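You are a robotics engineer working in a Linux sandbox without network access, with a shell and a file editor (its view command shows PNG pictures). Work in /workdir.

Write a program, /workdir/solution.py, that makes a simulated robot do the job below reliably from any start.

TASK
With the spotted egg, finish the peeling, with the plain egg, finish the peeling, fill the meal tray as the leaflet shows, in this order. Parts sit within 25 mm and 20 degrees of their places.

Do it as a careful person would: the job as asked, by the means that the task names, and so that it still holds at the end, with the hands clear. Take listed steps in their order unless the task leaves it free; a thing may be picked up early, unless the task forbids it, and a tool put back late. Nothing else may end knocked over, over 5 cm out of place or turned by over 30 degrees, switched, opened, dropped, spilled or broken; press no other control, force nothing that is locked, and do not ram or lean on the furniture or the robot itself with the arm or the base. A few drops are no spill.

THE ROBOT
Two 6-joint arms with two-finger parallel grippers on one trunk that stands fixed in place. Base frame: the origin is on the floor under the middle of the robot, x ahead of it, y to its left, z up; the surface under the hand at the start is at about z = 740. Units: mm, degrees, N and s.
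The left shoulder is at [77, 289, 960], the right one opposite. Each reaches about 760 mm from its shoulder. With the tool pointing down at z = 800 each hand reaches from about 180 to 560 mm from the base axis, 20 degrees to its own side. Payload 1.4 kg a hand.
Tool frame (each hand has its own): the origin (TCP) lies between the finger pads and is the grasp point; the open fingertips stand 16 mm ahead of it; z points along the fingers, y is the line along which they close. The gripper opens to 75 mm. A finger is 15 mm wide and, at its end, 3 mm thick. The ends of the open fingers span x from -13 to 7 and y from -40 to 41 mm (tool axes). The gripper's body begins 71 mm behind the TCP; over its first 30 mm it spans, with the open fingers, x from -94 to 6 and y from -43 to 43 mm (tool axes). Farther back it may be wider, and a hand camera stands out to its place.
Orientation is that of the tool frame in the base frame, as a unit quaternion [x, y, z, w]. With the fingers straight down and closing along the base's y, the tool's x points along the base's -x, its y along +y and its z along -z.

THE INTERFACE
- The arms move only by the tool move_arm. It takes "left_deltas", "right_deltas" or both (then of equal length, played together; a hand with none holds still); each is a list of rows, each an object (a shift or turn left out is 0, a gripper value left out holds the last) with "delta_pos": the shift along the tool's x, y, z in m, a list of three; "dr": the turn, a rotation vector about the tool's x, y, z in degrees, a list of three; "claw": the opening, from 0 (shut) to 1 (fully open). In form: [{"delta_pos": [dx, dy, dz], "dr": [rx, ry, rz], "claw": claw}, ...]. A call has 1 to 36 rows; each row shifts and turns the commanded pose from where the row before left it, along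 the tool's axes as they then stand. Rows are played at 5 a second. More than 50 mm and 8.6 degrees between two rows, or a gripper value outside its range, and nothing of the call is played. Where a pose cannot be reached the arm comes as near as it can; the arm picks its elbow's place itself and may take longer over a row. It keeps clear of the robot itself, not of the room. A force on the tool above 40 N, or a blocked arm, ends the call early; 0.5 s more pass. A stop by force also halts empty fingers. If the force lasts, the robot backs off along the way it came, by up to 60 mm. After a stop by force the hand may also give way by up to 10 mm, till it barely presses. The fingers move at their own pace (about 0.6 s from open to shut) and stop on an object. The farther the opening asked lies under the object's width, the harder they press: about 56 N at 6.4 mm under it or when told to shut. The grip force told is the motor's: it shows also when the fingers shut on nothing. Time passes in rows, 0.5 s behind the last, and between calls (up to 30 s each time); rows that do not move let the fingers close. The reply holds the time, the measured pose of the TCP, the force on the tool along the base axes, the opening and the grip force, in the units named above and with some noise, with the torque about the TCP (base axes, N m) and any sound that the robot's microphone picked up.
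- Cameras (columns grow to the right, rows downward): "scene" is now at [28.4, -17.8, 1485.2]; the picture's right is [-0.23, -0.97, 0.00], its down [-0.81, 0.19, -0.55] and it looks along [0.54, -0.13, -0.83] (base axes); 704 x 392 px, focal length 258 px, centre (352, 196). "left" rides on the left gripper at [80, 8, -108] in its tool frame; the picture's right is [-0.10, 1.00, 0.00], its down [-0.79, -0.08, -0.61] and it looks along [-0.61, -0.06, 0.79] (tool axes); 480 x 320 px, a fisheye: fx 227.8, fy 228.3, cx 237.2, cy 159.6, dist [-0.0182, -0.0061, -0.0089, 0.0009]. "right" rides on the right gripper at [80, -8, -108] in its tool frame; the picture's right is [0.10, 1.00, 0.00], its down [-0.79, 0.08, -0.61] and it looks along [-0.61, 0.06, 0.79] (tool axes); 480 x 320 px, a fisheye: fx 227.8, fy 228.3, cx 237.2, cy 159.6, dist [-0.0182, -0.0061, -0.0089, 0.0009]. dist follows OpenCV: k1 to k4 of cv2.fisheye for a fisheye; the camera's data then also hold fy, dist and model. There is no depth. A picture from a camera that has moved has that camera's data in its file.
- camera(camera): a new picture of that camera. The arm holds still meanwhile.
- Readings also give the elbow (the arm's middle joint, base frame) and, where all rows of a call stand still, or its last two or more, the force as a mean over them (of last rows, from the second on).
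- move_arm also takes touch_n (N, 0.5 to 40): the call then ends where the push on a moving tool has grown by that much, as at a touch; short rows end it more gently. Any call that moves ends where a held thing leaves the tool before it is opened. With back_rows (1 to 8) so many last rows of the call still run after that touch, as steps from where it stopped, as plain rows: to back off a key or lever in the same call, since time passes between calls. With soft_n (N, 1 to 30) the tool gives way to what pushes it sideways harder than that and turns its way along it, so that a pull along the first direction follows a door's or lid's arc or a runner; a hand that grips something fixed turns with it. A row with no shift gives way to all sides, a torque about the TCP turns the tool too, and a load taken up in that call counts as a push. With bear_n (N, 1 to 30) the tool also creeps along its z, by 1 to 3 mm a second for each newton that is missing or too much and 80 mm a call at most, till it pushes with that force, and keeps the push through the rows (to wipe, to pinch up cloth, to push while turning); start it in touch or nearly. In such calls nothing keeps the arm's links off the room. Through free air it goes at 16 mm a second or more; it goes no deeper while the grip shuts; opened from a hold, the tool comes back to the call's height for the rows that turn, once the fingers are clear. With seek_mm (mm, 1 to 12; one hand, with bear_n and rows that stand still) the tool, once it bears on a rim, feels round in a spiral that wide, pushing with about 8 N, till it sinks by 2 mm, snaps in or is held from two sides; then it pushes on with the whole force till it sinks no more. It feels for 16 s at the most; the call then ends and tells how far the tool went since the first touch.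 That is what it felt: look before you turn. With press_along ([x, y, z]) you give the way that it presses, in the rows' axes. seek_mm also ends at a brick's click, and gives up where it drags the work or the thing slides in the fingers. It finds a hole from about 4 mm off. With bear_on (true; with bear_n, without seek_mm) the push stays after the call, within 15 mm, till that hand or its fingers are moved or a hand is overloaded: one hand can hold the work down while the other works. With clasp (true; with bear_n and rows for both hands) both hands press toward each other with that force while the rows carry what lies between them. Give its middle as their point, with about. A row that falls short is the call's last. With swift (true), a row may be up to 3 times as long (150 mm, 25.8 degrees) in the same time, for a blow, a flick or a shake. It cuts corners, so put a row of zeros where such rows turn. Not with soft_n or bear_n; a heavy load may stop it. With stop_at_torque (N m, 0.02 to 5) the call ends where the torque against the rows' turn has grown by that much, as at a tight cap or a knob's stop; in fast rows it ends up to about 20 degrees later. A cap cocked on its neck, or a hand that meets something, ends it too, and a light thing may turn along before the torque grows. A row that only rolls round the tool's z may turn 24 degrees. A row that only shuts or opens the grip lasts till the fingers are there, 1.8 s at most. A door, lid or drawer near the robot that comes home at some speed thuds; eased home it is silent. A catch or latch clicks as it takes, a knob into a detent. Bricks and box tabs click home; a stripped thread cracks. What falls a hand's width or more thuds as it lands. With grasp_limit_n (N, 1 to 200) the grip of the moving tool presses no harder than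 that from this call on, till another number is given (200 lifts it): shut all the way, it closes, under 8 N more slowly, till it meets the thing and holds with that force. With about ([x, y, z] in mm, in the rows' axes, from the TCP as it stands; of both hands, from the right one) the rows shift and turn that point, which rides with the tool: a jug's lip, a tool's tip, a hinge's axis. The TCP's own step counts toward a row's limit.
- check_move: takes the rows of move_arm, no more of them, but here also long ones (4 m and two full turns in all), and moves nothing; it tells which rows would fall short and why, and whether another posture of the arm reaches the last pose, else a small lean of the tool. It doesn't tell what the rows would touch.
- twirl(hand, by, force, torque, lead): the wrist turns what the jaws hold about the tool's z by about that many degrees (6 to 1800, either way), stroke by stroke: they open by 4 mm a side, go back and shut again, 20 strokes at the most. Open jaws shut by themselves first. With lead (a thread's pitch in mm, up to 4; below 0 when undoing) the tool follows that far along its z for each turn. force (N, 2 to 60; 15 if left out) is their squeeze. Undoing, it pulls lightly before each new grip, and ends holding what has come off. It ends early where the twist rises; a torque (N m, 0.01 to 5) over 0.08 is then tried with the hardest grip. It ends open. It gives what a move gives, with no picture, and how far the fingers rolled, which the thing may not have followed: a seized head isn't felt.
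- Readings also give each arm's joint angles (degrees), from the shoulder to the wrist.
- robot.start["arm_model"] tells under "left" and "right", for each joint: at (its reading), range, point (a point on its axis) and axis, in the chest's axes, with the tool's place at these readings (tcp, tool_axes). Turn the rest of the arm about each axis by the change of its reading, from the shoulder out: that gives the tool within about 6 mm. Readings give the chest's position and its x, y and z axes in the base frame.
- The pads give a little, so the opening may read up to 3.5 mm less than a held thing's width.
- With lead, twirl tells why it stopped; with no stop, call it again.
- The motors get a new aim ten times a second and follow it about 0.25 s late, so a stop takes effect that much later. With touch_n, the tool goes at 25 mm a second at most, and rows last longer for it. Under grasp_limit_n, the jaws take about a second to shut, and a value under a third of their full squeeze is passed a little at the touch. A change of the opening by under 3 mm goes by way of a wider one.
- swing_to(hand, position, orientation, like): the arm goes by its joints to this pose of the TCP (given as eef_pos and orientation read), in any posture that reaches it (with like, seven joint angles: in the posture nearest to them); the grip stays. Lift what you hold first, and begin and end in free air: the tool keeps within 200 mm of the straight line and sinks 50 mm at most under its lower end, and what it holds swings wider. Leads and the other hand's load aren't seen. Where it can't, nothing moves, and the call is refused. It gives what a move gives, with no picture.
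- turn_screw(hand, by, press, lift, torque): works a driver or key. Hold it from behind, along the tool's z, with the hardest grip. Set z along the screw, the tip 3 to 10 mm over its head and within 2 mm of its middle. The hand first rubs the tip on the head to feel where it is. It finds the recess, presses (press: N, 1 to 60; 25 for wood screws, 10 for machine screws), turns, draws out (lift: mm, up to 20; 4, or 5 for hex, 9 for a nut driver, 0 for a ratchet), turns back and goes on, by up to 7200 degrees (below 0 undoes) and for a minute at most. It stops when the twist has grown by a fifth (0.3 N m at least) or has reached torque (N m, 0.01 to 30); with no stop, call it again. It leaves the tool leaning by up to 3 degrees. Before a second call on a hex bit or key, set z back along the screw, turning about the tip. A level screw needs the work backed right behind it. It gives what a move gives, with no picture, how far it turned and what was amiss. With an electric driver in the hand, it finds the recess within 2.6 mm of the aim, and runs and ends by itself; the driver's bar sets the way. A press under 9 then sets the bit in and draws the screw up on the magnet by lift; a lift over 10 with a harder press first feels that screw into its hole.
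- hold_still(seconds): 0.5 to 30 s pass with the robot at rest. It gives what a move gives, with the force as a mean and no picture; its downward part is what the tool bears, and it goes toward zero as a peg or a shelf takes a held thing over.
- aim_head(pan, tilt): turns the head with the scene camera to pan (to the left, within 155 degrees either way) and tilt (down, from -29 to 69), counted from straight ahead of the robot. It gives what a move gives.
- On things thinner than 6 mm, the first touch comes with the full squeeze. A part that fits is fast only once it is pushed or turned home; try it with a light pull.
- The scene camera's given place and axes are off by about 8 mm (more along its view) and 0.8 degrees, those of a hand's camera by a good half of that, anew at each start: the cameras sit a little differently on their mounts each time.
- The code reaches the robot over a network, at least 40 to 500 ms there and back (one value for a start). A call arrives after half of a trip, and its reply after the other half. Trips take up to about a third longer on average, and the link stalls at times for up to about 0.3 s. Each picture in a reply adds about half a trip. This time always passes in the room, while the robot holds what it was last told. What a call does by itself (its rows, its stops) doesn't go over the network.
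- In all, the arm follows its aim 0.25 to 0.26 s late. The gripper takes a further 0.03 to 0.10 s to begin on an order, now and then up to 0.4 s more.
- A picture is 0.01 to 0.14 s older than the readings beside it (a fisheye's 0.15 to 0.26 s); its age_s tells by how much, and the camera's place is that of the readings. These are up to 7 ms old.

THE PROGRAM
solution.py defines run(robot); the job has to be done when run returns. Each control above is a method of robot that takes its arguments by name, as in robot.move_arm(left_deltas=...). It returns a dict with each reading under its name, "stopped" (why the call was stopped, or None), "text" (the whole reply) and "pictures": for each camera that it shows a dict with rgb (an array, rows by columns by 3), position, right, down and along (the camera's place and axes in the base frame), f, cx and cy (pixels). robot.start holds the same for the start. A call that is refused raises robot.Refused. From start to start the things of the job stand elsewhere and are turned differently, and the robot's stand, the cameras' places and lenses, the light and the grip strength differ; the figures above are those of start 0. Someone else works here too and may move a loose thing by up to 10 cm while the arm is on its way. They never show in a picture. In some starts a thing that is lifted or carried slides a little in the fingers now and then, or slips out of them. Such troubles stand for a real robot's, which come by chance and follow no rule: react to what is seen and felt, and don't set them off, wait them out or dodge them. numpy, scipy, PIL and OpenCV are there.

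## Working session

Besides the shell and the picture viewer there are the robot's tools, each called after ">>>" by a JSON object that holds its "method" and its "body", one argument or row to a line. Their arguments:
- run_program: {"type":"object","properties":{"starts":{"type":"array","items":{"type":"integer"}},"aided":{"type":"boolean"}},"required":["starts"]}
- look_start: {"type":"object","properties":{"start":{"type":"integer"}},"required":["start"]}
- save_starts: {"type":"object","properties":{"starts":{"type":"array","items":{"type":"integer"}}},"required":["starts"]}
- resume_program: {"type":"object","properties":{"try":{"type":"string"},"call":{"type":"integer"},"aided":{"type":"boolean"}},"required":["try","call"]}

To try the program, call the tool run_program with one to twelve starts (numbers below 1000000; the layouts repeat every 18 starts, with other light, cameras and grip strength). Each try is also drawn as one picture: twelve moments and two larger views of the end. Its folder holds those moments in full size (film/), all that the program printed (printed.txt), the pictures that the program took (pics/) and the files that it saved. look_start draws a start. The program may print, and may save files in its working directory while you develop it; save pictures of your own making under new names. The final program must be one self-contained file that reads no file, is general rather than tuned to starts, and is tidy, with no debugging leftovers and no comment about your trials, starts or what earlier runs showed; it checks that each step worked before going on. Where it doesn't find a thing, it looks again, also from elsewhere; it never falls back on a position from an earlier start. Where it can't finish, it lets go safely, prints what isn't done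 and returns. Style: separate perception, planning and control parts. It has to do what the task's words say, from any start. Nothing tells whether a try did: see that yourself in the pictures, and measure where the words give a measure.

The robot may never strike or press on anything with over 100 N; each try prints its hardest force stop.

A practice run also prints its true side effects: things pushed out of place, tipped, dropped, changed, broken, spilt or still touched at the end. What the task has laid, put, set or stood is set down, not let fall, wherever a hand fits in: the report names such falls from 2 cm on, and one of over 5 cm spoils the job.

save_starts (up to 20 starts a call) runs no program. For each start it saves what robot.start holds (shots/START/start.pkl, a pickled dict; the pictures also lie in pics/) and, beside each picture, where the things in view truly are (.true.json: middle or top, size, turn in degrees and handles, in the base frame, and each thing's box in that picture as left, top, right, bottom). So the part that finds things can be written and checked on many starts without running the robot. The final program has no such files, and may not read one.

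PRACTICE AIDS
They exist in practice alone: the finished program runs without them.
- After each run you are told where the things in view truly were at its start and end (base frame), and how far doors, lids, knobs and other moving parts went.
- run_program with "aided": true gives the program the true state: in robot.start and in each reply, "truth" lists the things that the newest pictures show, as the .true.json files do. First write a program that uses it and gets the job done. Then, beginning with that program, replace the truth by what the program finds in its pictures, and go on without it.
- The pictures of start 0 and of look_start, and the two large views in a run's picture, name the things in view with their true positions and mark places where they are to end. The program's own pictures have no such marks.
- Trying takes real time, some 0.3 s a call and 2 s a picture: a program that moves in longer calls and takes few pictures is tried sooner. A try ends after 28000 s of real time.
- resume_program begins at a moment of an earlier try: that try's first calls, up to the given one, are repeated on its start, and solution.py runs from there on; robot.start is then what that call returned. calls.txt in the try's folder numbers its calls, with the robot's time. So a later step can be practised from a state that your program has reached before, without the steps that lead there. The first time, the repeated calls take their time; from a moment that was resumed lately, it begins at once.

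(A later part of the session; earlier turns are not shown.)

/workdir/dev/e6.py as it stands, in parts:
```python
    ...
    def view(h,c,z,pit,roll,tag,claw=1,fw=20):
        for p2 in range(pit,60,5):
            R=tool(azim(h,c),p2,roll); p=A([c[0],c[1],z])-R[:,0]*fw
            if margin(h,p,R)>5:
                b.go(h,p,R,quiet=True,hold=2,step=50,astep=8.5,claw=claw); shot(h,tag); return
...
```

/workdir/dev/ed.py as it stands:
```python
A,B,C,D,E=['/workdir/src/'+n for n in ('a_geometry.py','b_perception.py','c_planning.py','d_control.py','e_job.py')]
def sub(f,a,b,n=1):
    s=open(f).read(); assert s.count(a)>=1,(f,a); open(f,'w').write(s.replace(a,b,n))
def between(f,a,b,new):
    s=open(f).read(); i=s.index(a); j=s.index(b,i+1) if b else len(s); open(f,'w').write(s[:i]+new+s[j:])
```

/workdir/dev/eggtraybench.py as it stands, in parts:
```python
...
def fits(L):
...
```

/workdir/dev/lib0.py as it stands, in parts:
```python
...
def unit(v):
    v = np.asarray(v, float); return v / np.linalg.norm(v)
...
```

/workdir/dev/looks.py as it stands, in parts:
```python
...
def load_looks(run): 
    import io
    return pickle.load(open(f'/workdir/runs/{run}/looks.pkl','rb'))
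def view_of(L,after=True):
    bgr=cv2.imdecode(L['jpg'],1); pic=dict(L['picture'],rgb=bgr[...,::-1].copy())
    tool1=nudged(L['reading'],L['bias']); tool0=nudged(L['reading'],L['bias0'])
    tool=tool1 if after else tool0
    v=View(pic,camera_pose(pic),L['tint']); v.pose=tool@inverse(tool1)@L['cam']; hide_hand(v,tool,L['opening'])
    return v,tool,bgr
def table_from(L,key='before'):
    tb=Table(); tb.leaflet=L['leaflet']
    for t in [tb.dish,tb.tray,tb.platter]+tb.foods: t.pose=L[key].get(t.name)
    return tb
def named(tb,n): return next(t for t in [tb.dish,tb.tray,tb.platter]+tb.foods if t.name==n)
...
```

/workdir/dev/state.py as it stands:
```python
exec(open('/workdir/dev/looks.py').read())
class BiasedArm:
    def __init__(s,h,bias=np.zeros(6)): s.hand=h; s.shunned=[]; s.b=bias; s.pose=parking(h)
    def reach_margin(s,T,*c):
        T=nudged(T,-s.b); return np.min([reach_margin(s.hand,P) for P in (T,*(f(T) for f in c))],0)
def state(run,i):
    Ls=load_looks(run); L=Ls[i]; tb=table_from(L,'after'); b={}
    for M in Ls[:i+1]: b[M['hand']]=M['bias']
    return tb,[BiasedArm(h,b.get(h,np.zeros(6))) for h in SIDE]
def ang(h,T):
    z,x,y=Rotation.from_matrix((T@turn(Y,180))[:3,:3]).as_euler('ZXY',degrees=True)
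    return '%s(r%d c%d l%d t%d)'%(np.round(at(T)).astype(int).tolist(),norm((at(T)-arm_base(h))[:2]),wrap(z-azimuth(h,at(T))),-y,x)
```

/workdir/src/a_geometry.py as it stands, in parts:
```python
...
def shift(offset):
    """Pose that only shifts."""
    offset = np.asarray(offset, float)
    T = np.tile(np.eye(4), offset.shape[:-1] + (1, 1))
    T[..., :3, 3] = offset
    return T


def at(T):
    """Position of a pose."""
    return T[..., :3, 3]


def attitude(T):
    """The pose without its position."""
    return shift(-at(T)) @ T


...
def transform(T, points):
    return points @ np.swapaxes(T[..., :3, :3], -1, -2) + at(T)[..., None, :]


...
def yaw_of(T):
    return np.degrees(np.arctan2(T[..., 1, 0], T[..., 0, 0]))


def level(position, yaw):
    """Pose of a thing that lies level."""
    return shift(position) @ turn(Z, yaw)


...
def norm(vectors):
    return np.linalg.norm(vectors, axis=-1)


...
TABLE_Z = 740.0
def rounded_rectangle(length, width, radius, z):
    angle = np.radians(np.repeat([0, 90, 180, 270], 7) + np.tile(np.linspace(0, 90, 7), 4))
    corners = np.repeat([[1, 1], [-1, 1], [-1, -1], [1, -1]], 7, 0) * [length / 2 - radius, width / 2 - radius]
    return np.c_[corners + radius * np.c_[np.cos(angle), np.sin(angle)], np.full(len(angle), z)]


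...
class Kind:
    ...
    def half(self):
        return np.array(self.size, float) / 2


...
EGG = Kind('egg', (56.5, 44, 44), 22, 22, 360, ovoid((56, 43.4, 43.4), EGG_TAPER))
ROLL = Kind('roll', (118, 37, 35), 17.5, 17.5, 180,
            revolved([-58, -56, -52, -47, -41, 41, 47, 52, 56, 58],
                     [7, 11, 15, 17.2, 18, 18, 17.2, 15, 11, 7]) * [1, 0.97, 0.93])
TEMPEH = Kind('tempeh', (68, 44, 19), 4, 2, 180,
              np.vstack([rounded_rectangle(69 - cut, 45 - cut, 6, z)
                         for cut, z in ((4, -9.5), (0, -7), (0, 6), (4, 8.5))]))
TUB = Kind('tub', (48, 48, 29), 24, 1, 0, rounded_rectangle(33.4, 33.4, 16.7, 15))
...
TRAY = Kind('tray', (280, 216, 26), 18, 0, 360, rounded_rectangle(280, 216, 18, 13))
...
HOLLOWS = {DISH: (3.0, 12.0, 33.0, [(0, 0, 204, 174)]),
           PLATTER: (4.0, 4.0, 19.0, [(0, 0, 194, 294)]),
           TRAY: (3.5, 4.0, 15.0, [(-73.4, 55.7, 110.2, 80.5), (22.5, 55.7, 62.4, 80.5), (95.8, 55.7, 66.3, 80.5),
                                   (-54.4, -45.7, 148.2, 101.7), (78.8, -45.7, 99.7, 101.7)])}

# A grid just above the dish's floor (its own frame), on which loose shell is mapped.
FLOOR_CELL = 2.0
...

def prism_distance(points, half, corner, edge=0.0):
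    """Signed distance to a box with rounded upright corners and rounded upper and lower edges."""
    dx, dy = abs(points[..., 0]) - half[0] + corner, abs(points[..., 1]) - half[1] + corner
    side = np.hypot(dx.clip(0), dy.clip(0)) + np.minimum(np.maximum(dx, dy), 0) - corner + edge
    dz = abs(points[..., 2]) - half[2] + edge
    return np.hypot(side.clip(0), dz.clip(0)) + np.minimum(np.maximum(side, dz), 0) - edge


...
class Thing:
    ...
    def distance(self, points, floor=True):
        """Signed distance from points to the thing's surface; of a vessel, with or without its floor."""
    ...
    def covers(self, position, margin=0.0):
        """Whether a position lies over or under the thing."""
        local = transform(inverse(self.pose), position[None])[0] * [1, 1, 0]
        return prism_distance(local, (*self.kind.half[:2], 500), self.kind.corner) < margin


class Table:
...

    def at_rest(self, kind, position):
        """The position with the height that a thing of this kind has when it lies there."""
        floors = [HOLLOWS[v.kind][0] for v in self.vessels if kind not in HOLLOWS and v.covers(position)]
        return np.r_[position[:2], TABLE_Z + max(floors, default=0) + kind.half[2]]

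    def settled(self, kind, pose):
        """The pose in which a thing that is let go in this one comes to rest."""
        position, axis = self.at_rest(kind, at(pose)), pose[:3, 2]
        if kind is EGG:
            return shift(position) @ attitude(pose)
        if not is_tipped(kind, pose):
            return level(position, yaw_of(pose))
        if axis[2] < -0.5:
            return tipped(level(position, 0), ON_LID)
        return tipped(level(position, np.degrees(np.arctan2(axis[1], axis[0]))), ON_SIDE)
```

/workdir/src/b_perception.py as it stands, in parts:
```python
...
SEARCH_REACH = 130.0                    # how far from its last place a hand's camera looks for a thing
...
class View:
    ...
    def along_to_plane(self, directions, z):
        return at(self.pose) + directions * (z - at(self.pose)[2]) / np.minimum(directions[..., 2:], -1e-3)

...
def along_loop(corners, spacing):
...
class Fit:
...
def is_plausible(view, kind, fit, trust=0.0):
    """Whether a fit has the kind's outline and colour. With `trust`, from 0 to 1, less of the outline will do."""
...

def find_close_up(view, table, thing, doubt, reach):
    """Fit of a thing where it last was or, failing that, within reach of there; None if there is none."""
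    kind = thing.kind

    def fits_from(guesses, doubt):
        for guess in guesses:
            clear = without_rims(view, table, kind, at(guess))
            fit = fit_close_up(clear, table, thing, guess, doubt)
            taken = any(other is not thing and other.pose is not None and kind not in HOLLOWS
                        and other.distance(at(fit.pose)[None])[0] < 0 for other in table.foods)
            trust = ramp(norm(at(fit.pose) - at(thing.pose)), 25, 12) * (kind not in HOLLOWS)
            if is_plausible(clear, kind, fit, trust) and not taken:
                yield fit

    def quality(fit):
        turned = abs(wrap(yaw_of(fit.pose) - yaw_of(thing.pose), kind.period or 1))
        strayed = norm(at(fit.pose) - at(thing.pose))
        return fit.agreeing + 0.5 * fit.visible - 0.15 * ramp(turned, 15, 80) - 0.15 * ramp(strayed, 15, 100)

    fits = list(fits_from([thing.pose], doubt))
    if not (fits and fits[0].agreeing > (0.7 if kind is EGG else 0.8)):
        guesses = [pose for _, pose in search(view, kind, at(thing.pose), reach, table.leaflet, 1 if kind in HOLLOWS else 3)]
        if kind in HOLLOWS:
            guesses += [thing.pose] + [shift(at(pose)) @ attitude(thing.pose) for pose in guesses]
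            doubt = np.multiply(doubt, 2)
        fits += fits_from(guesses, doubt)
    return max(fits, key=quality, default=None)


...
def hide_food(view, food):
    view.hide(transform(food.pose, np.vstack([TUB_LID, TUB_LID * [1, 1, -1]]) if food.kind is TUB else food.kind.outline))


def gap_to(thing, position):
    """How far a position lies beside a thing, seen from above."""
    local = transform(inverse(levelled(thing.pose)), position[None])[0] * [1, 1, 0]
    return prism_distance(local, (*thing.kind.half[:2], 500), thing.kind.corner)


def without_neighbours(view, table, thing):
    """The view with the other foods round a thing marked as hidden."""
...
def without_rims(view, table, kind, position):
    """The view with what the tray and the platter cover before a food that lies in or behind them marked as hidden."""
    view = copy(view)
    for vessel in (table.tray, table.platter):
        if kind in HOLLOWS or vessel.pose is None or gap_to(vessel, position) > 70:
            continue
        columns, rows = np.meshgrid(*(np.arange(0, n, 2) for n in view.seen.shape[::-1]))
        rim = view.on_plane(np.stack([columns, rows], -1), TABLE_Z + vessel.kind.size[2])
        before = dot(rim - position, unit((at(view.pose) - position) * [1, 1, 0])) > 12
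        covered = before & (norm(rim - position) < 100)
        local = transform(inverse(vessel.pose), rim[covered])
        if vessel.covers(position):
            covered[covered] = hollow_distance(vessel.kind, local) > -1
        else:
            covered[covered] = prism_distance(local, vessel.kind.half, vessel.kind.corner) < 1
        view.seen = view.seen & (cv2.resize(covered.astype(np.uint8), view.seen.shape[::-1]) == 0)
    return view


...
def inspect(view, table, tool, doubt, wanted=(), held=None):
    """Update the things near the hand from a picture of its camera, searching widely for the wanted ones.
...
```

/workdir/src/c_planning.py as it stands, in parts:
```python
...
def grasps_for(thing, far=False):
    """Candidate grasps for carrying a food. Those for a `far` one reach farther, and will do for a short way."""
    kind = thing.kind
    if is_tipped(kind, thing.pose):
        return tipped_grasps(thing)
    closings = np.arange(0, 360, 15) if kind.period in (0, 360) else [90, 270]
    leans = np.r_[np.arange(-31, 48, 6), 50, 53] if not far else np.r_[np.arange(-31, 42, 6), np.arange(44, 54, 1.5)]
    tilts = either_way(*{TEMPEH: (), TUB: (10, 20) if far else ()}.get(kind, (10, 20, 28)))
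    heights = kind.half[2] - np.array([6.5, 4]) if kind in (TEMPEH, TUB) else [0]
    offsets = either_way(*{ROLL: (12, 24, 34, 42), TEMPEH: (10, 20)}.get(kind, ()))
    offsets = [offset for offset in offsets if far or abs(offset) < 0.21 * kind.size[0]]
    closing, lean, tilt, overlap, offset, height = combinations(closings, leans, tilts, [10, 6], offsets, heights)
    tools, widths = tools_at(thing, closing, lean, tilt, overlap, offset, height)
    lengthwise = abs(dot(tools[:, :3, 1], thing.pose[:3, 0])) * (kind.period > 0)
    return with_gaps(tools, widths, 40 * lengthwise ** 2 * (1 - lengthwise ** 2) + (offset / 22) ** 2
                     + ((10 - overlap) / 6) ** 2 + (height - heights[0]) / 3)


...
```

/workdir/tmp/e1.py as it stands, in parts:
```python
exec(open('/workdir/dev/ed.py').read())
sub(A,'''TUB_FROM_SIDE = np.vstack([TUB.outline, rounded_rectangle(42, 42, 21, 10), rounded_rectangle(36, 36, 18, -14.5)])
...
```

View /workdir/tmp/a.png

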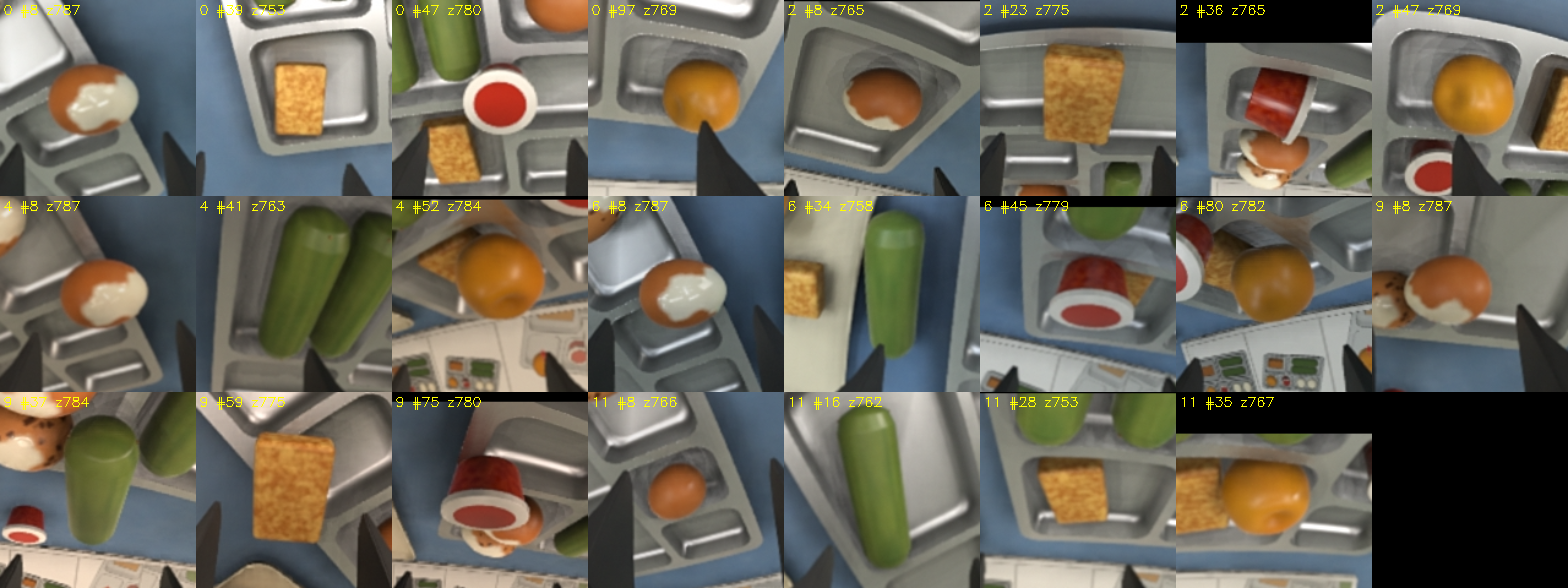

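```bash
cd /workdir; cat > tmp/e5.py <<'EOF'
exec(open('/workdir/dev/ed.py').read())
sub(A,'''# A grid just above the dish's floor''','''PERCH = 21.5    # how much higher a food lies that has fallen on top of the tray's walls, or of the food between them

# A grid just above the dish's floor''')
between(A,'    def at_rest(self','    def settled(self','''    def at_rest(self, kind, position):
        """The position with the height that a thing of this kind has when it lies there:
        on the floor, or perched on the tray if it is about that high."""
        floors = [HOLLOWS[v.kind][0] for v in self.vessels if kind not in HOLLOWS and v.covers(position)]
        height = TABLE_Z + max(floors, default=0) + kind.half[2]
        perched = self.may_perch(kind, position) and -8 < position[2] - height - PERCH < 16
        return np.r_[position[:2], height + PERCH * perched]

    def may_perch(self, kind, position):
        return kind not in HOLLOWS and self.tray.pose is not None and self.tray.covers(position, 5)

''')
sub(A,'''def prism_distance(''','''def is_perched(kind, position):
    return position[2] - kind.half[2] > TABLE_Z + PERCH - 4


def prism_distance(''')
sub(B,'''        if kind in HOLLOWS or vessel.pose is None or gap_to(vessel, position) > 70:''',
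      '''        if kind in HOLLOWS or is_perched(kind, position) or vessel.pose is None or gap_to(vessel, position) > 70:''')
sub(B,'''def find_close_up(''','''def other_levels(view, table, kind, guesses):
    """For the guesses where a food may be perched on the tray, the other one of the two poses in that line of sight."""
    for guess in guesses:
        low = TABLE_Z + HOLLOWS[TRAY][0] + kind.half[2]
        lying, perched = (view.along_to_plane(unit(at(guess) - at(view.pose)), z) for z in (low, low + PERCH))
        if table.may_perch(kind, perched):
            yield shift(lying if is_perched(kind, at(guess)) else perched) @ attitude(guess)


def is_obstructed(table, thing, pose):
    """Whether a wall of the tray or another food leaves a food over the tray no room to lie on its floor."""
    if not table.may_perch(thing.kind, at(pose)):
        return False
    ring = rounded_rectangle(*(2 * thing.kind.half[:2] - 14), 11, 0)
    points = transform(level(np.r_[at(pose)[:2], TABLE_Z + 18], yaw_of(pose)), along_loop(ring, 5.0)[0])
    return any(other.distance(points).min() < 0 for other in table.things if other is not thing)


def find_close_up(''')
sub(B,'''            if is_plausible(clear, kind, fit, trust) and not taken:
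''','''            afloat = is_perched(kind, at(fit.pose)) and kind not in HOLLOWS and not is_obstructed(table, thing, fit.pose)
            if is_plausible(clear, kind, fit, trust) and not taken and not afloat:
''')
sub(B,'''    if not (fits and fits[0].agreeing > (0.7 if kind is EGG else 0.8)):
''','''    if not (fits and fits[0].agreeing > (0.7 if kind is EGG else 0.8)) or is_obstructed(table, thing, fits[0].pose):
''')
sub(B,'''        fits += fits_from(guesses, doubt)
''','''        fits += fits_from([*guesses, *other_levels(view, table, kind, guesses)], doubt)
''')
sub(C,'''    heights = kind.half[2] - np.array([6.5, 4]) if kind in (TEMPEH, TUB) else [0]
''','''    heights = kind.half[2] - np.array([6.5, 4]) if kind in (TEMPEH, TUB) else [0, 5, 10] if far and kind is not ROLL else [0]
''')
sub(C,'(height - heights[0]) / 3)','((height - heights[0]) / 2.7) ** 2)')
sub(C,'''    """Candidate grasps for carrying a food. Those for a `far` one reach farther, and will do for a short way."""''',
 '''    """Candidate grasps for carrying a food. Those for a `far` one reach farther, also over a wall, and will do for a short way."""''')
EOF
python tmp/e5.py
cat > dev/perchbench.py <<'EOF'
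# perchbench.py RUNs : inspect() again on stored looks; foods over the tray against the truth
exec(open('/workdir/dev/state.py').read())
from collections import Counter
TN={'plain egg':'plain egg','spotted egg':'spotted egg','tub':'chilli sauce tub','tangerine':'tangerine','tempeh':'fried tempeh','first roll':'rice cake roll','second roll':'rice cake roll'}
N=Counter()
for run in sys.argv[1:]:
    try: Ls=load_looks(run)
    except Exception: continue
    peeled='PEELED' in open(f'/workdir/runs/{run}/trace.txt').read()
    for i,L in enumerate(Ls):
        if not L['truth']: continue
        tb=table_from(L,'after'); v=None
        if tb.tray.pose is None: continue
        for e in tb.eggs: e.peeled=peeled
        for t in tb.foods:
            p=L['before'].get(t.name); c=[q for q in L['truth'] if q['name']==TN[t.name]]
            if p is None or L['held']==t.name or not c or not(t.name in L['wanted'] or t.name in L['shown']): continue
            q=min(c,key=lambda q:norm(np.array(q['centre'])-at(p))); c=np.array(q['centre'],float)
            if not tb.tray.covers(c,40) or norm(c-at(p))>100: continue
            if v is None:
                v,tool,bgr=view_of(L,'tray' in L['shown'])
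                if L['held']: hide_food(v,named(tb,L['held']))
            keep=t.pose; t.pose=p
            f=find_close_up(without_neighbours(v,tb,t),tb,t,(0.3,0.3) if 'tray' in L['shown'] else (4,2),SEARCH_REACH if t.name in L['wanted'] else 40); t.pose=keep
            true=is_perched(t.kind,c); got='none' if f is None else 'perched' if is_perched(t.kind,at(tb.settled(t.kind,f.pose))) else 'floor'
            N[t.kind.name,'perched' if true else 'floor',got]+=1
            if (got=='perched')!=true or got=='none' and t.name in L['shown']:
                print(run,i,t.name,'wanted' if t.name in L['wanted'] else '-','true',true,got,f and ('%.2f %.2f'%(f.agreeing,f.visible),at(f.pose)-c),flush=True)
for k in sorted(N): print(k,N[k])
EOF
export OMP_NUM_THREADS=1; (python dev/perchbench.py 057_start0 057_start2 057_start4 > tmp/s0.txt 2>&1 &  python dev/perchbench.py 057_start6 057_start9 057_start11 > tmp/s1.txt 2>&1; wait); cut -c1-120 tmp/s0.txt | tail -45; cut -c1-120 tmp/s1.txt | tail -50
```

```text
057_start0 50 tub wanted true True floor ('1.00 0.37', array([ 10.8, -26.4, -22. ]))
057_start0 54 tub wanted true True none None
057_start0 55 tub wanted true True none None
057_start0 56 tub wanted true True none None
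057_start0 58 tub wanted true True none None
057_start0 59 tub wanted true True none None
057_start0 60 tub wanted true True none None
057_start0 65 tub wanted true True none None
057_start0 66 tub wanted true True floor ('0.64 0.46', array([  6. ,   8.1, -17.4]))
057_start0 67 tub wanted true True floor ('0.95 0.39', array([  3. , -12.1, -17.3]))
057_start0 69 tub wanted true True floor ('0.68 0.43', array([  1.7,  20.2, -17.4]))
057_start0 72 tub wanted true True none None
057_start0 73 tub wanted true True none None
057_start0 75 tub wanted true True floor ('0.91 0.34', array([  9. , -17.4, -20.4]))
057_start0 76 tub wanted true True floor ('0.63 0.47', array([ 14. ,  -4.7, -20.4]))
057_start0 77 tub wanted true True floor ('0.76 0.48', array([ 11.2,  -2.8, -17.4]))
057_start0 79 tub wanted true True floor ('0.83 0.30', array([  3.1,   3.4, -17.4]))
057_start0 80 tub wanted true True floor ('0.73 0.30', array([  3.1,   1. , -17.4]))
057_start0 81 tub wanted true True none None
057_start0 82 tub wanted true True none None
057_start0 83 tub wanted true True floor ('0.99 0.34', array([  5.8,  12. , -17.4]))
057_start0 84 tub wanted true True none None
057_start0 85 tub wanted true True none None
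057_start0 86 tub wanted true True none None
057_start0 87 tub wanted true True floor ('0.96 0.36', array([  6.6,  10.6, -17.4]))
057_start0 88 tub wanted true True floor ('0.74 0.38', array([  5.8,  -3.5, -17.4]))
057_start0 89 tub wanted true True floor ('0.74 0.43', array([  7.8,  -1.3, -17.4]))
057_start0 90 tub wanted true True floor ('0.93 0.39', array([ 11. ,  -2.6, -16.4]))
057_start0 91 tub wanted true True floor ('0.92 0.35', array([  7.9,  -2.3, -16.4]))
057_start4 52 tangerine wanted true True floor ('1.00 0.68', array([ 8.5,  2.6, -4.7]))
057_start4 54 tangerine wanted true True floor ('0.98 0.67', array([ 1.9,  4.6, -5.2]))
('egg', 'floor', 'floor') 157
('egg', 'perched', 'perched') 16
('roll', 'floor', 'floor') 93
('tangerine', 'floor', 'floor') 27
('tangerine', 'floor', 'none') 7
('tangerine', 'perched', 'floor') 2
('tangerine', 'perched', 'perched') 1
('tempeh', 'floor', 'floor') 40
('tempeh', 'floor', 'none') 5
('tempeh', 'perched', 'perched') 4
('tub', 'floor', 'floor') 32
('tub', 'perched', 'floor') 15
('tub', 'perched', 'none') 15
('tub', 'perched', 'perched') 17
057_start6 82 tangerine wanted true True floor ('0.98 0.74', array([ 6. ,  9.1, -6.1]))
057_start6 85 tub - true True floor ('0.70 0.56', array([-18.9,  14.1, -19.7]))
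057_start6 95 tub - true True floor ('0.88 0.41', array([  2.4,  -8.7, -20. ]))
057_start6 96 tangerine wanted true False perched ('0.71 0.47', array([-17.2,   2.8,  21. ]))
057_start6 97 tub - true True floor ('0.75 0.39', array([ 14.6, -26.3, -13.4]))
057_start6 97 tangerine wanted true False perched ('0.73 0.54', array([-17.1,   3.4,  21. ]))
057_start6 100 tub - true True floor ('0.90 0.49', array([ -0.9,  -2.8, -20. ]))
057_start6 109 tub wanted true True none None
057_start6 110 tub wanted true True none None
057_start6 117 tub wanted true True none None
057_start6 118 tub wanted true True none None
057_start6 125 tub wanted true True none None
057_start6 126 tub wanted true True none None
057_start6 127 tangerine wanted true False perched ('0.70 0.48', array([-17.3,   3.7,  21. ]))
057_start6 128 tangerine wanted true False perched ('0.70 0.49', array([-17.3,   3.4,  21. ]))
057_start6 129 tub wanted true True none None
057_start6 130 tub wanted true True none None
057_start6 131 tub wanted true True none None
057_start6 132 tub wanted true True none None
057_start6 133 tub wanted true True floor ('0.79 0.46', array([ 15.7,  32.8, -13.4]))
057_start6 135 tub wanted true True none None
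057_start6 136 tub wanted true True none None
057_start6 137 tub wanted true True none None
057_start9 11 plain egg wanted true True floor ('0.76 0.49', array([  7.1, -17.3, -21.3]))
057_start9 18 plain egg wanted true True floor ('0.77 0.58', array([  6.1, -16.8, -21.7]))
057_start9 19 plain egg wanted true True floor ('0.71 0.53', array([ 12.2, -15.7, -21.7]))
057_start9 21 plain egg wanted true True floor ('0.69 0.61', array([  8.4, -15.4, -21.7]))
057_start9 22 plain egg wanted true True floor ('0.73 0.57', array([ 10.1, -14.8, -21.3]))
057_start9 23 plain egg wanted true True floor ('0.69 0.51', array([ 10.3, -18.4, -21.6]))
057_start9 61 tempeh wanted true True floor ('0.84 0.52', array([  4.1,  15.9, -22. ]))
057_start9 62 tempeh wanted true True floor ('0.74 0.47', array([ 17.2,   2.9, -24.7]))
057_start9 82 tub wanted true True none None
('egg', 'floor', 'floor') 147
('egg', 'perched', 'floor') 6
('egg', 'perched', 'perched') 15
('roll', 'floor', 'floor') 99
('roll', 'perched', 'perched') 8
('tangerine', 'floor', 'floor') 15
('tangerine', 'floor', 'none') 25
('tangerine', 'floor', 'perched') 4
('tangerine', 'perched', 'floor') 3
('tangerine', 'perched', 'perched') 1
('tempeh', 'floor', 'floor') 33
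('tempeh', 'floor', 'none') 7
('tempeh', 'perched', 'floor') 2
('tempeh', 'perched', 'perched') 6
('tub', 'floor', 'floor') 26
('tub', 'perched', 'floor') 13
('tub', 'perched', 'none') 26
('tub', 'perched', 'perched') 42
```

```bash
cd /workdir && ls && wc -l src/* && diff -r tmp/src_056 src; ls runs | tail -30
```

```text
build.sh
dev
pics
runs
shots
solution.py
src
start0
tmp
   401 src/a_geometry.py
   808 src/b_perception.py
   746 src/c_planning.py
   263 src/d_control.py
   543 src/e_job.py
  2761 total
diff -r tmp/src_056/a_geometry.py src/a_geometry.py
256a257,258
> PERCH = 21.5    # how much higher a food lies that has fallen on top of the tray's walls, or of the food between them
> 
304a307,310
> def is_perched(kind, position):
>     return position[2] - kind.half[2] > TABLE_Z + PERCH - 4
> 
> 
376c382,383
<         """The position with the height that a thing of this kind has when it lies there."""
---
>         """The position with the height that a thing of this kind has when it lies there:
>         on the floor, or perched on the tray if it is about that high."""
378c385,390
<         return np.r_[position[:2], TABLE_Z + max(floors, default=0) + kind.half[2]]
---
>         height = TABLE_Z + max(floors, default=0) + kind.half[2]
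>         perched = self.may_perch(kind, position) and -8 < position[2] - height - PERCH < 16
>         return np.r_[position[:2], height + PERCH * perched]
> 
>     def may_perch(self, kind, position):
>         return kind not in HOLLOWS and self.tray.pose is not None and self.tray.covers(position, 5)
diff -r tmp/src_056/b_perception.py src/b_perception.py
590a591,608
> def other_levels(view, table, kind, guesses):
>     """For the guesses where a food may be perched on the tray, the other one of the two poses in that line of sight."""
>     for guess in guesses:
>         low = TABLE_Z + HOLLOWS[TRAY][0] + kind.half[2]
>         lying, perched = (view.along_to_plane(unit(at(guess) - at(view.pose)), z) for z in (low, low + PERCH))
>         if table.may_perch(kind, perched):
>             yield shift(lying if is_perched(kind, at(guess)) else perched) @ attitude(guess)
> 
> 
> def is_obstructed(table, thing, pose):
>     """Whether a wall of the tray or another food leaves a food over the tray no room to lie on its floor."""
>     if not table.may_perch(thing.kind, at(pose)):
>         return False
>     ring = rounded_rectangle(*(2 * thing.kind.half[:2] - 14), 11, 0)
>     points = transform(level(np.r_[at(pose)[:2], TABLE_Z + 18], yaw_of(pose)), along_loop(ring, 5.0)[0])
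>     return any(other.distance(points).min() < 0 for other in table.things if other is not thing)
> 
> 
602c620,621
<             if is_plausible(clear, kind, fit, trust) and not taken:
---
>             afloat = is_perched(kind, at(fit.pose)) and kind not in HOLLOWS and not is_obstructed(table, thing, fit.pose)
>             if is_plausible(clear, kind, fit, trust) and not taken and not afloat:
611c630
<     if not (fits and fits[0].agreeing > (0.7 if kind is EGG else 0.8)):
---
>     if not (fits and fits[0].agreeing > (0.7 if kind is EGG else 0.8)) or is_obstructed(table, thing, fits[0].pose):
616c635
<         fits += fits_from(guesses, doubt)
---
>         fits += fits_from([*guesses, *other_levels(view, table, kind, guesses)], doubt)
683c702
<         if kind in HOLLOWS or vessel.pose is None or gap_to(vessel, position) > 70:
---
>         if kind in HOLLOWS or is_perched(kind, position) or vessel.pose is None or gap_to(vessel, position) > 70:
diff -r tmp/src_056/c_planning.py src/c_planning.py
190c190
<     """Candidate grasps for carrying a food. Those for a `far` one reach farther, and will do for a short way."""
---
>     """Candidate grasps for carrying a food. Those for a `far` one reach farther, also over a wall, and will do for a short way."""
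197c197
<     heights = kind.half[2] - np.array([6.5, 4]) if kind in (TEMPEH, TUB) else [0]
---
>     heights = kind.half[2] - np.array([6.5, 4]) if kind in (TEMPEH, TUB) else [0, 5, 10] if far and kind is not ROLL else [0]
204c204
<                      + ((10 - overlap) / 6) ** 2 + (height - heights[0]) / 3)
---
>                      + ((10 - overlap) / 6) ** 2 + ((height - heights[0]) / 2.7) ** 2)
053_start238
053_start239
053_start240
053_start241
054_start12
054_start2
054_start3
054_start5
055_start242
055_start243
055_start244
055_start245
055_start246
055_start247
055_start248
055_start249
055_start250
055_start251
055_start252
055_start253
056_start11
056_start15
056_start16
056_start3
057_start0
057_start11
057_start2
057_start4
057_start6
057_start9
```

```bash
cd /workdir && sed -n 240,401p src/a_geometry.py
```

```text
DISH = Kind('dish', (210, 180, 30), 36, 0, 180,
            np.vstack([rounded_rectangle(210, 180, 36, 15), rounded_rectangle(186, 156, 25, -15)]))
PLATTER = Kind('platter', (200, 300, 14), 22, 0, 180, rounded_rectangle(200, 300, 22, 7))
TRAY = Kind('tray', (280, 216, 26), 18, 0, 360, rounded_rectangle(280, 216, 18, 13))

# The tub's outline is that of its red label. Its wall is red too, and its lid white.
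TUB_WALL = np.vstack([rounded_rectangle(42, 42, 21, 10), rounded_rectangle(36, 36, 18, -14.5)])
TUB_LID = np.vstack([rounded_rectangle(48, 48, 24, z) for z in (10, 14.5)])
ON_SIDE, ON_LID = 77.0, 180.0   # the slants at which it lies when it has tipped over

# The hollows of each vessel: floor thickness, how far the walls slope in, corner radius,
# and for each hollow its middle x, middle y, length and width at the rim.
HOLLOWS = {DISH: (3.0, 12.0, 33.0, [(0, 0, 204, 174)]),
           PLATTER: (4.0, 4.0, 19.0, [(0, 0, 194, 294)]),
           TRAY: (3.5, 4.0, 15.0, [(-73.4, 55.7, 110.2, 80.5), (22.5, 55.7, 62.4, 80.5), (95.8, 55.7, 66.3, 80.5),
                                   (-54.4, -45.7, 148.2, 101.7), (78.8, -45.7, 99.7, 101.7)])}

PERCH = 21.5    # how much higher a food lies that has fallen on top of the tray's walls, or of the food between them

# A grid just above the dish's floor (its own frame), on which loose shell is mapped.
FLOOR_CELL = 2.0
DISH_FLOOR = ground_grid((HOLLOWS[DISH][0] + 3 - DISH.half[2]) * Z, DISH.half[:2] - 12, FLOOR_CELL)

# The leaflet's frame is at the middle of its lower edge, with x pointing behind it.
LEAFLET_WIDTH, LEAFLET_LENGTH, LEAFLET_LEAN = 420.0, 297.0, 27.0

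# What the leaflet shows, in its order: thing, kind, x, y and yaw in the tray's frame.
MEAL = (('spotted egg', EGG, -98.0, 55.7, 90.0), ('plain egg', EGG, -48.8, 55.7, 90.0),
        ('first roll', ROLL, -54.4, -22.7, 0.0), ('second roll', ROLL, -54.4, -68.7, 0.0),
        ('tempeh', TEMPEH, 78.8, -45.7, 0.0), ('tub', TUB, 22.5, 55.7, 0.0),
        ('tangerine', TANGERINE, 95.8, 55.7, 0.0))

# An egg's x points to its pointed end and its z to the patch that is already peeled.
# The shell that is left is in four pieces: opposite the patch, on the blunt end, and on both flanks.
UNDERSIDE, CAP, FLANKS = 'underside', 'blunt end', 'flanks'

# The edge of that shell: degrees round from the patch, and degrees from the pointed end.
SHELL_EDGE = np.array([[-180, 52], [-92, 43], [-55, 48], [-42, 58], [-30, 72], [-38, 103], [-20, 113], [-4, 121],
                       [18, 106], [35, 102], [38, 64], [78, 53], [180, 52]], float)


def on_egg(around, from_tip):
    """Points on an egg (its own frame) and its normals there."""
    around, from_tip = np.radians(around), np.radians(from_tip)
    sphere = np.stack([np.cos(from_tip), np.sin(from_tip) * np.sin(around), np.sin(from_tip) * np.cos(around)], -1)
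    return sphere * EGG.half * (1 - EGG_TAPER * sphere[:, :1] * [0, 1, 1]), unit(sphere / EGG.half)


def is_bare(points):
    """Which points on an egg (its own frame) had no shell to begin with."""
    around = np.degrees(np.arctan2(points[:, 1], points[:, 2]))
    from_tip = np.degrees(np.arccos(np.clip(points[:, 0] / EGG.half[0], -1, 1)))
    return from_tip < np.interp(around, np.sort(SHELL_EDGE[:, 0]), SHELL_EDGE[:, 1])


def tipped(tubs, slant):
    """Upright poses of the tub, tipped about its y so that it still touches the same floor."""
    slanted = turn(Y, slant)
    depth = -transform(slanted, np.vstack([TUB_WALL, TUB_LID]))[..., 2].min(-1)
    return tubs @ shift(np.multiply.outer(depth - TUB.half[2], Z)) @ slanted


def is_tipped(kind, pose):
    """Whether this is a tub that slants too much to come to stand."""
    return kind is TUB and pose[2, 2] < 0.65


def is_perched(kind, position):
    return position[2] - kind.half[2] > TABLE_Z + PERCH - 4


def prism_distance(points, half, corner, edge=0.0):
    """Signed distance to a box with rounded upright corners and rounded upper and lower edges."""
    dx, dy = abs(points[..., 0]) - half[0] + corner, abs(points[..., 1]) - half[1] + corner
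    side = np.hypot(dx.clip(0), dy.clip(0)) + np.minimum(np.maximum(dx, dy), 0) - corner + edge
    dz = abs(points[..., 2]) - half[2] + edge
    return np.hypot(side.clip(0), dz.clip(0)) + np.minimum(np.maximum(side, dz), 0) - edge


def hollow_distance(kind, points, floor=True):
    """Signed distance to the free space inside a vessel (its own frame), which is open upward."""
    thickness, slope, corner, hollows = HOLLOWS[kind]
    inset = slope * ramp(points[..., 2], kind.half[2], thickness - kind.half[2])
    middle_z = thickness - kind.half[2] + 500 if floor else 0
    return np.min([prism_distance(points - [x, y, middle_z], (length / 2 - inset, width / 2 - inset, 500), corner - inset)
                   for x, y, length, width in hollows], 0)


@dataclass(eq=False)
class Thing:
    name: str
    kind: Kind
    pose: np.ndarray = None
    peeled: bool = False
    certainty: float = 0.0      # weight of the views that an egg's attitude rests on

    @property
    def scale(self):
        return 0.96 if self.peeled else 1.0

    def distance(self, points, floor=True):
        """Signed distance from points to the thing's surface; of a vessel, with or without its floor."""
        local = transform(inverse(self.pose), points)
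        outside = prism_distance(local, self.kind.half, self.kind.corner, self.kind.edge)
        if self.kind in HOLLOWS:
            near = outside < 40
            outside[near] = np.maximum(outside[near], -hollow_distance(self.kind, local[near], floor))
        return outside

    def covers(self, position, margin=0.0):
        """Whether a position lies over or under the thing."""
        local = transform(inverse(self.pose), position[None])[0] * [1, 1, 0]
        return prism_distance(local, (*self.kind.half[:2], 500), self.kind.corner) < margin


class Table:
    """What stands on the table, as last seen."""

    def __init__(self):
        self.dish, self.tray, self.platter = (Thing(kind.name, kind) for kind in (DISH, TRAY, PLATTER))
        self.foods = [Thing(name, kind) for name, kind, *_ in MEAL]
        self.everything = [self.dish, self.tray, self.platter, *self.foods]
        self.leaflet = None
        self.litter = np.zeros(DISH_FLOOR.shape[:2])    # 1 where loose shell was last seen on the dish's floor

    @property
    def vessels(self):
        return [vessel for vessel in (self.dish, self.tray, self.platter) if vessel.pose is not None]

    @property
    def things(self):
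        return [thing for thing in self.everything if thing.pose is not None]

    @property
    def eggs(self):
        return [food for food in self.foods if food.kind is EGG]

    def contents(self, thing):
        """The foods that lie in a thing."""
        return [food for food in self.foods if thing in self.vessels and food.pose is not None and thing.covers(at(food.pose))]

    def at_rest(self, kind, position):
        """The position with the height that a thing of this kind has when it lies there:
        on the floor, or perched on the tray if it is about that high."""
        floors = [HOLLOWS[v.kind][0] for v in self.vessels if kind not in HOLLOWS and v.covers(position)]
        height = TABLE_Z + max(floors, default=0) + kind.half[2]
        perched = self.may_perch(kind, position) and -8 < position[2] - height - PERCH < 16
        return np.r_[position[:2], height + PERCH * perched]

    def may_perch(self, kind, position):
        return kind not in HOLLOWS and self.tray.pose is not None and self.tray.covers(position, 5)

    def settled(self, kind, pose):
        """The pose in which a thing that is let go in this one comes to rest."""
        position, axis = self.at_rest(kind, at(pose)), pose[:3, 2]
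        if kind is EGG:
            return shift(position) @ attitude(pose)
        if not is_tipped(kind, pose):
            return level(position, yaw_of(pose))
        if axis[2] < -0.5:
            return tipped(level(position, 0), ON_LID)
        return tipped(level(position, np.degrees(np.arctan2(axis[1], axis[0]))), ON_SIDE)
```

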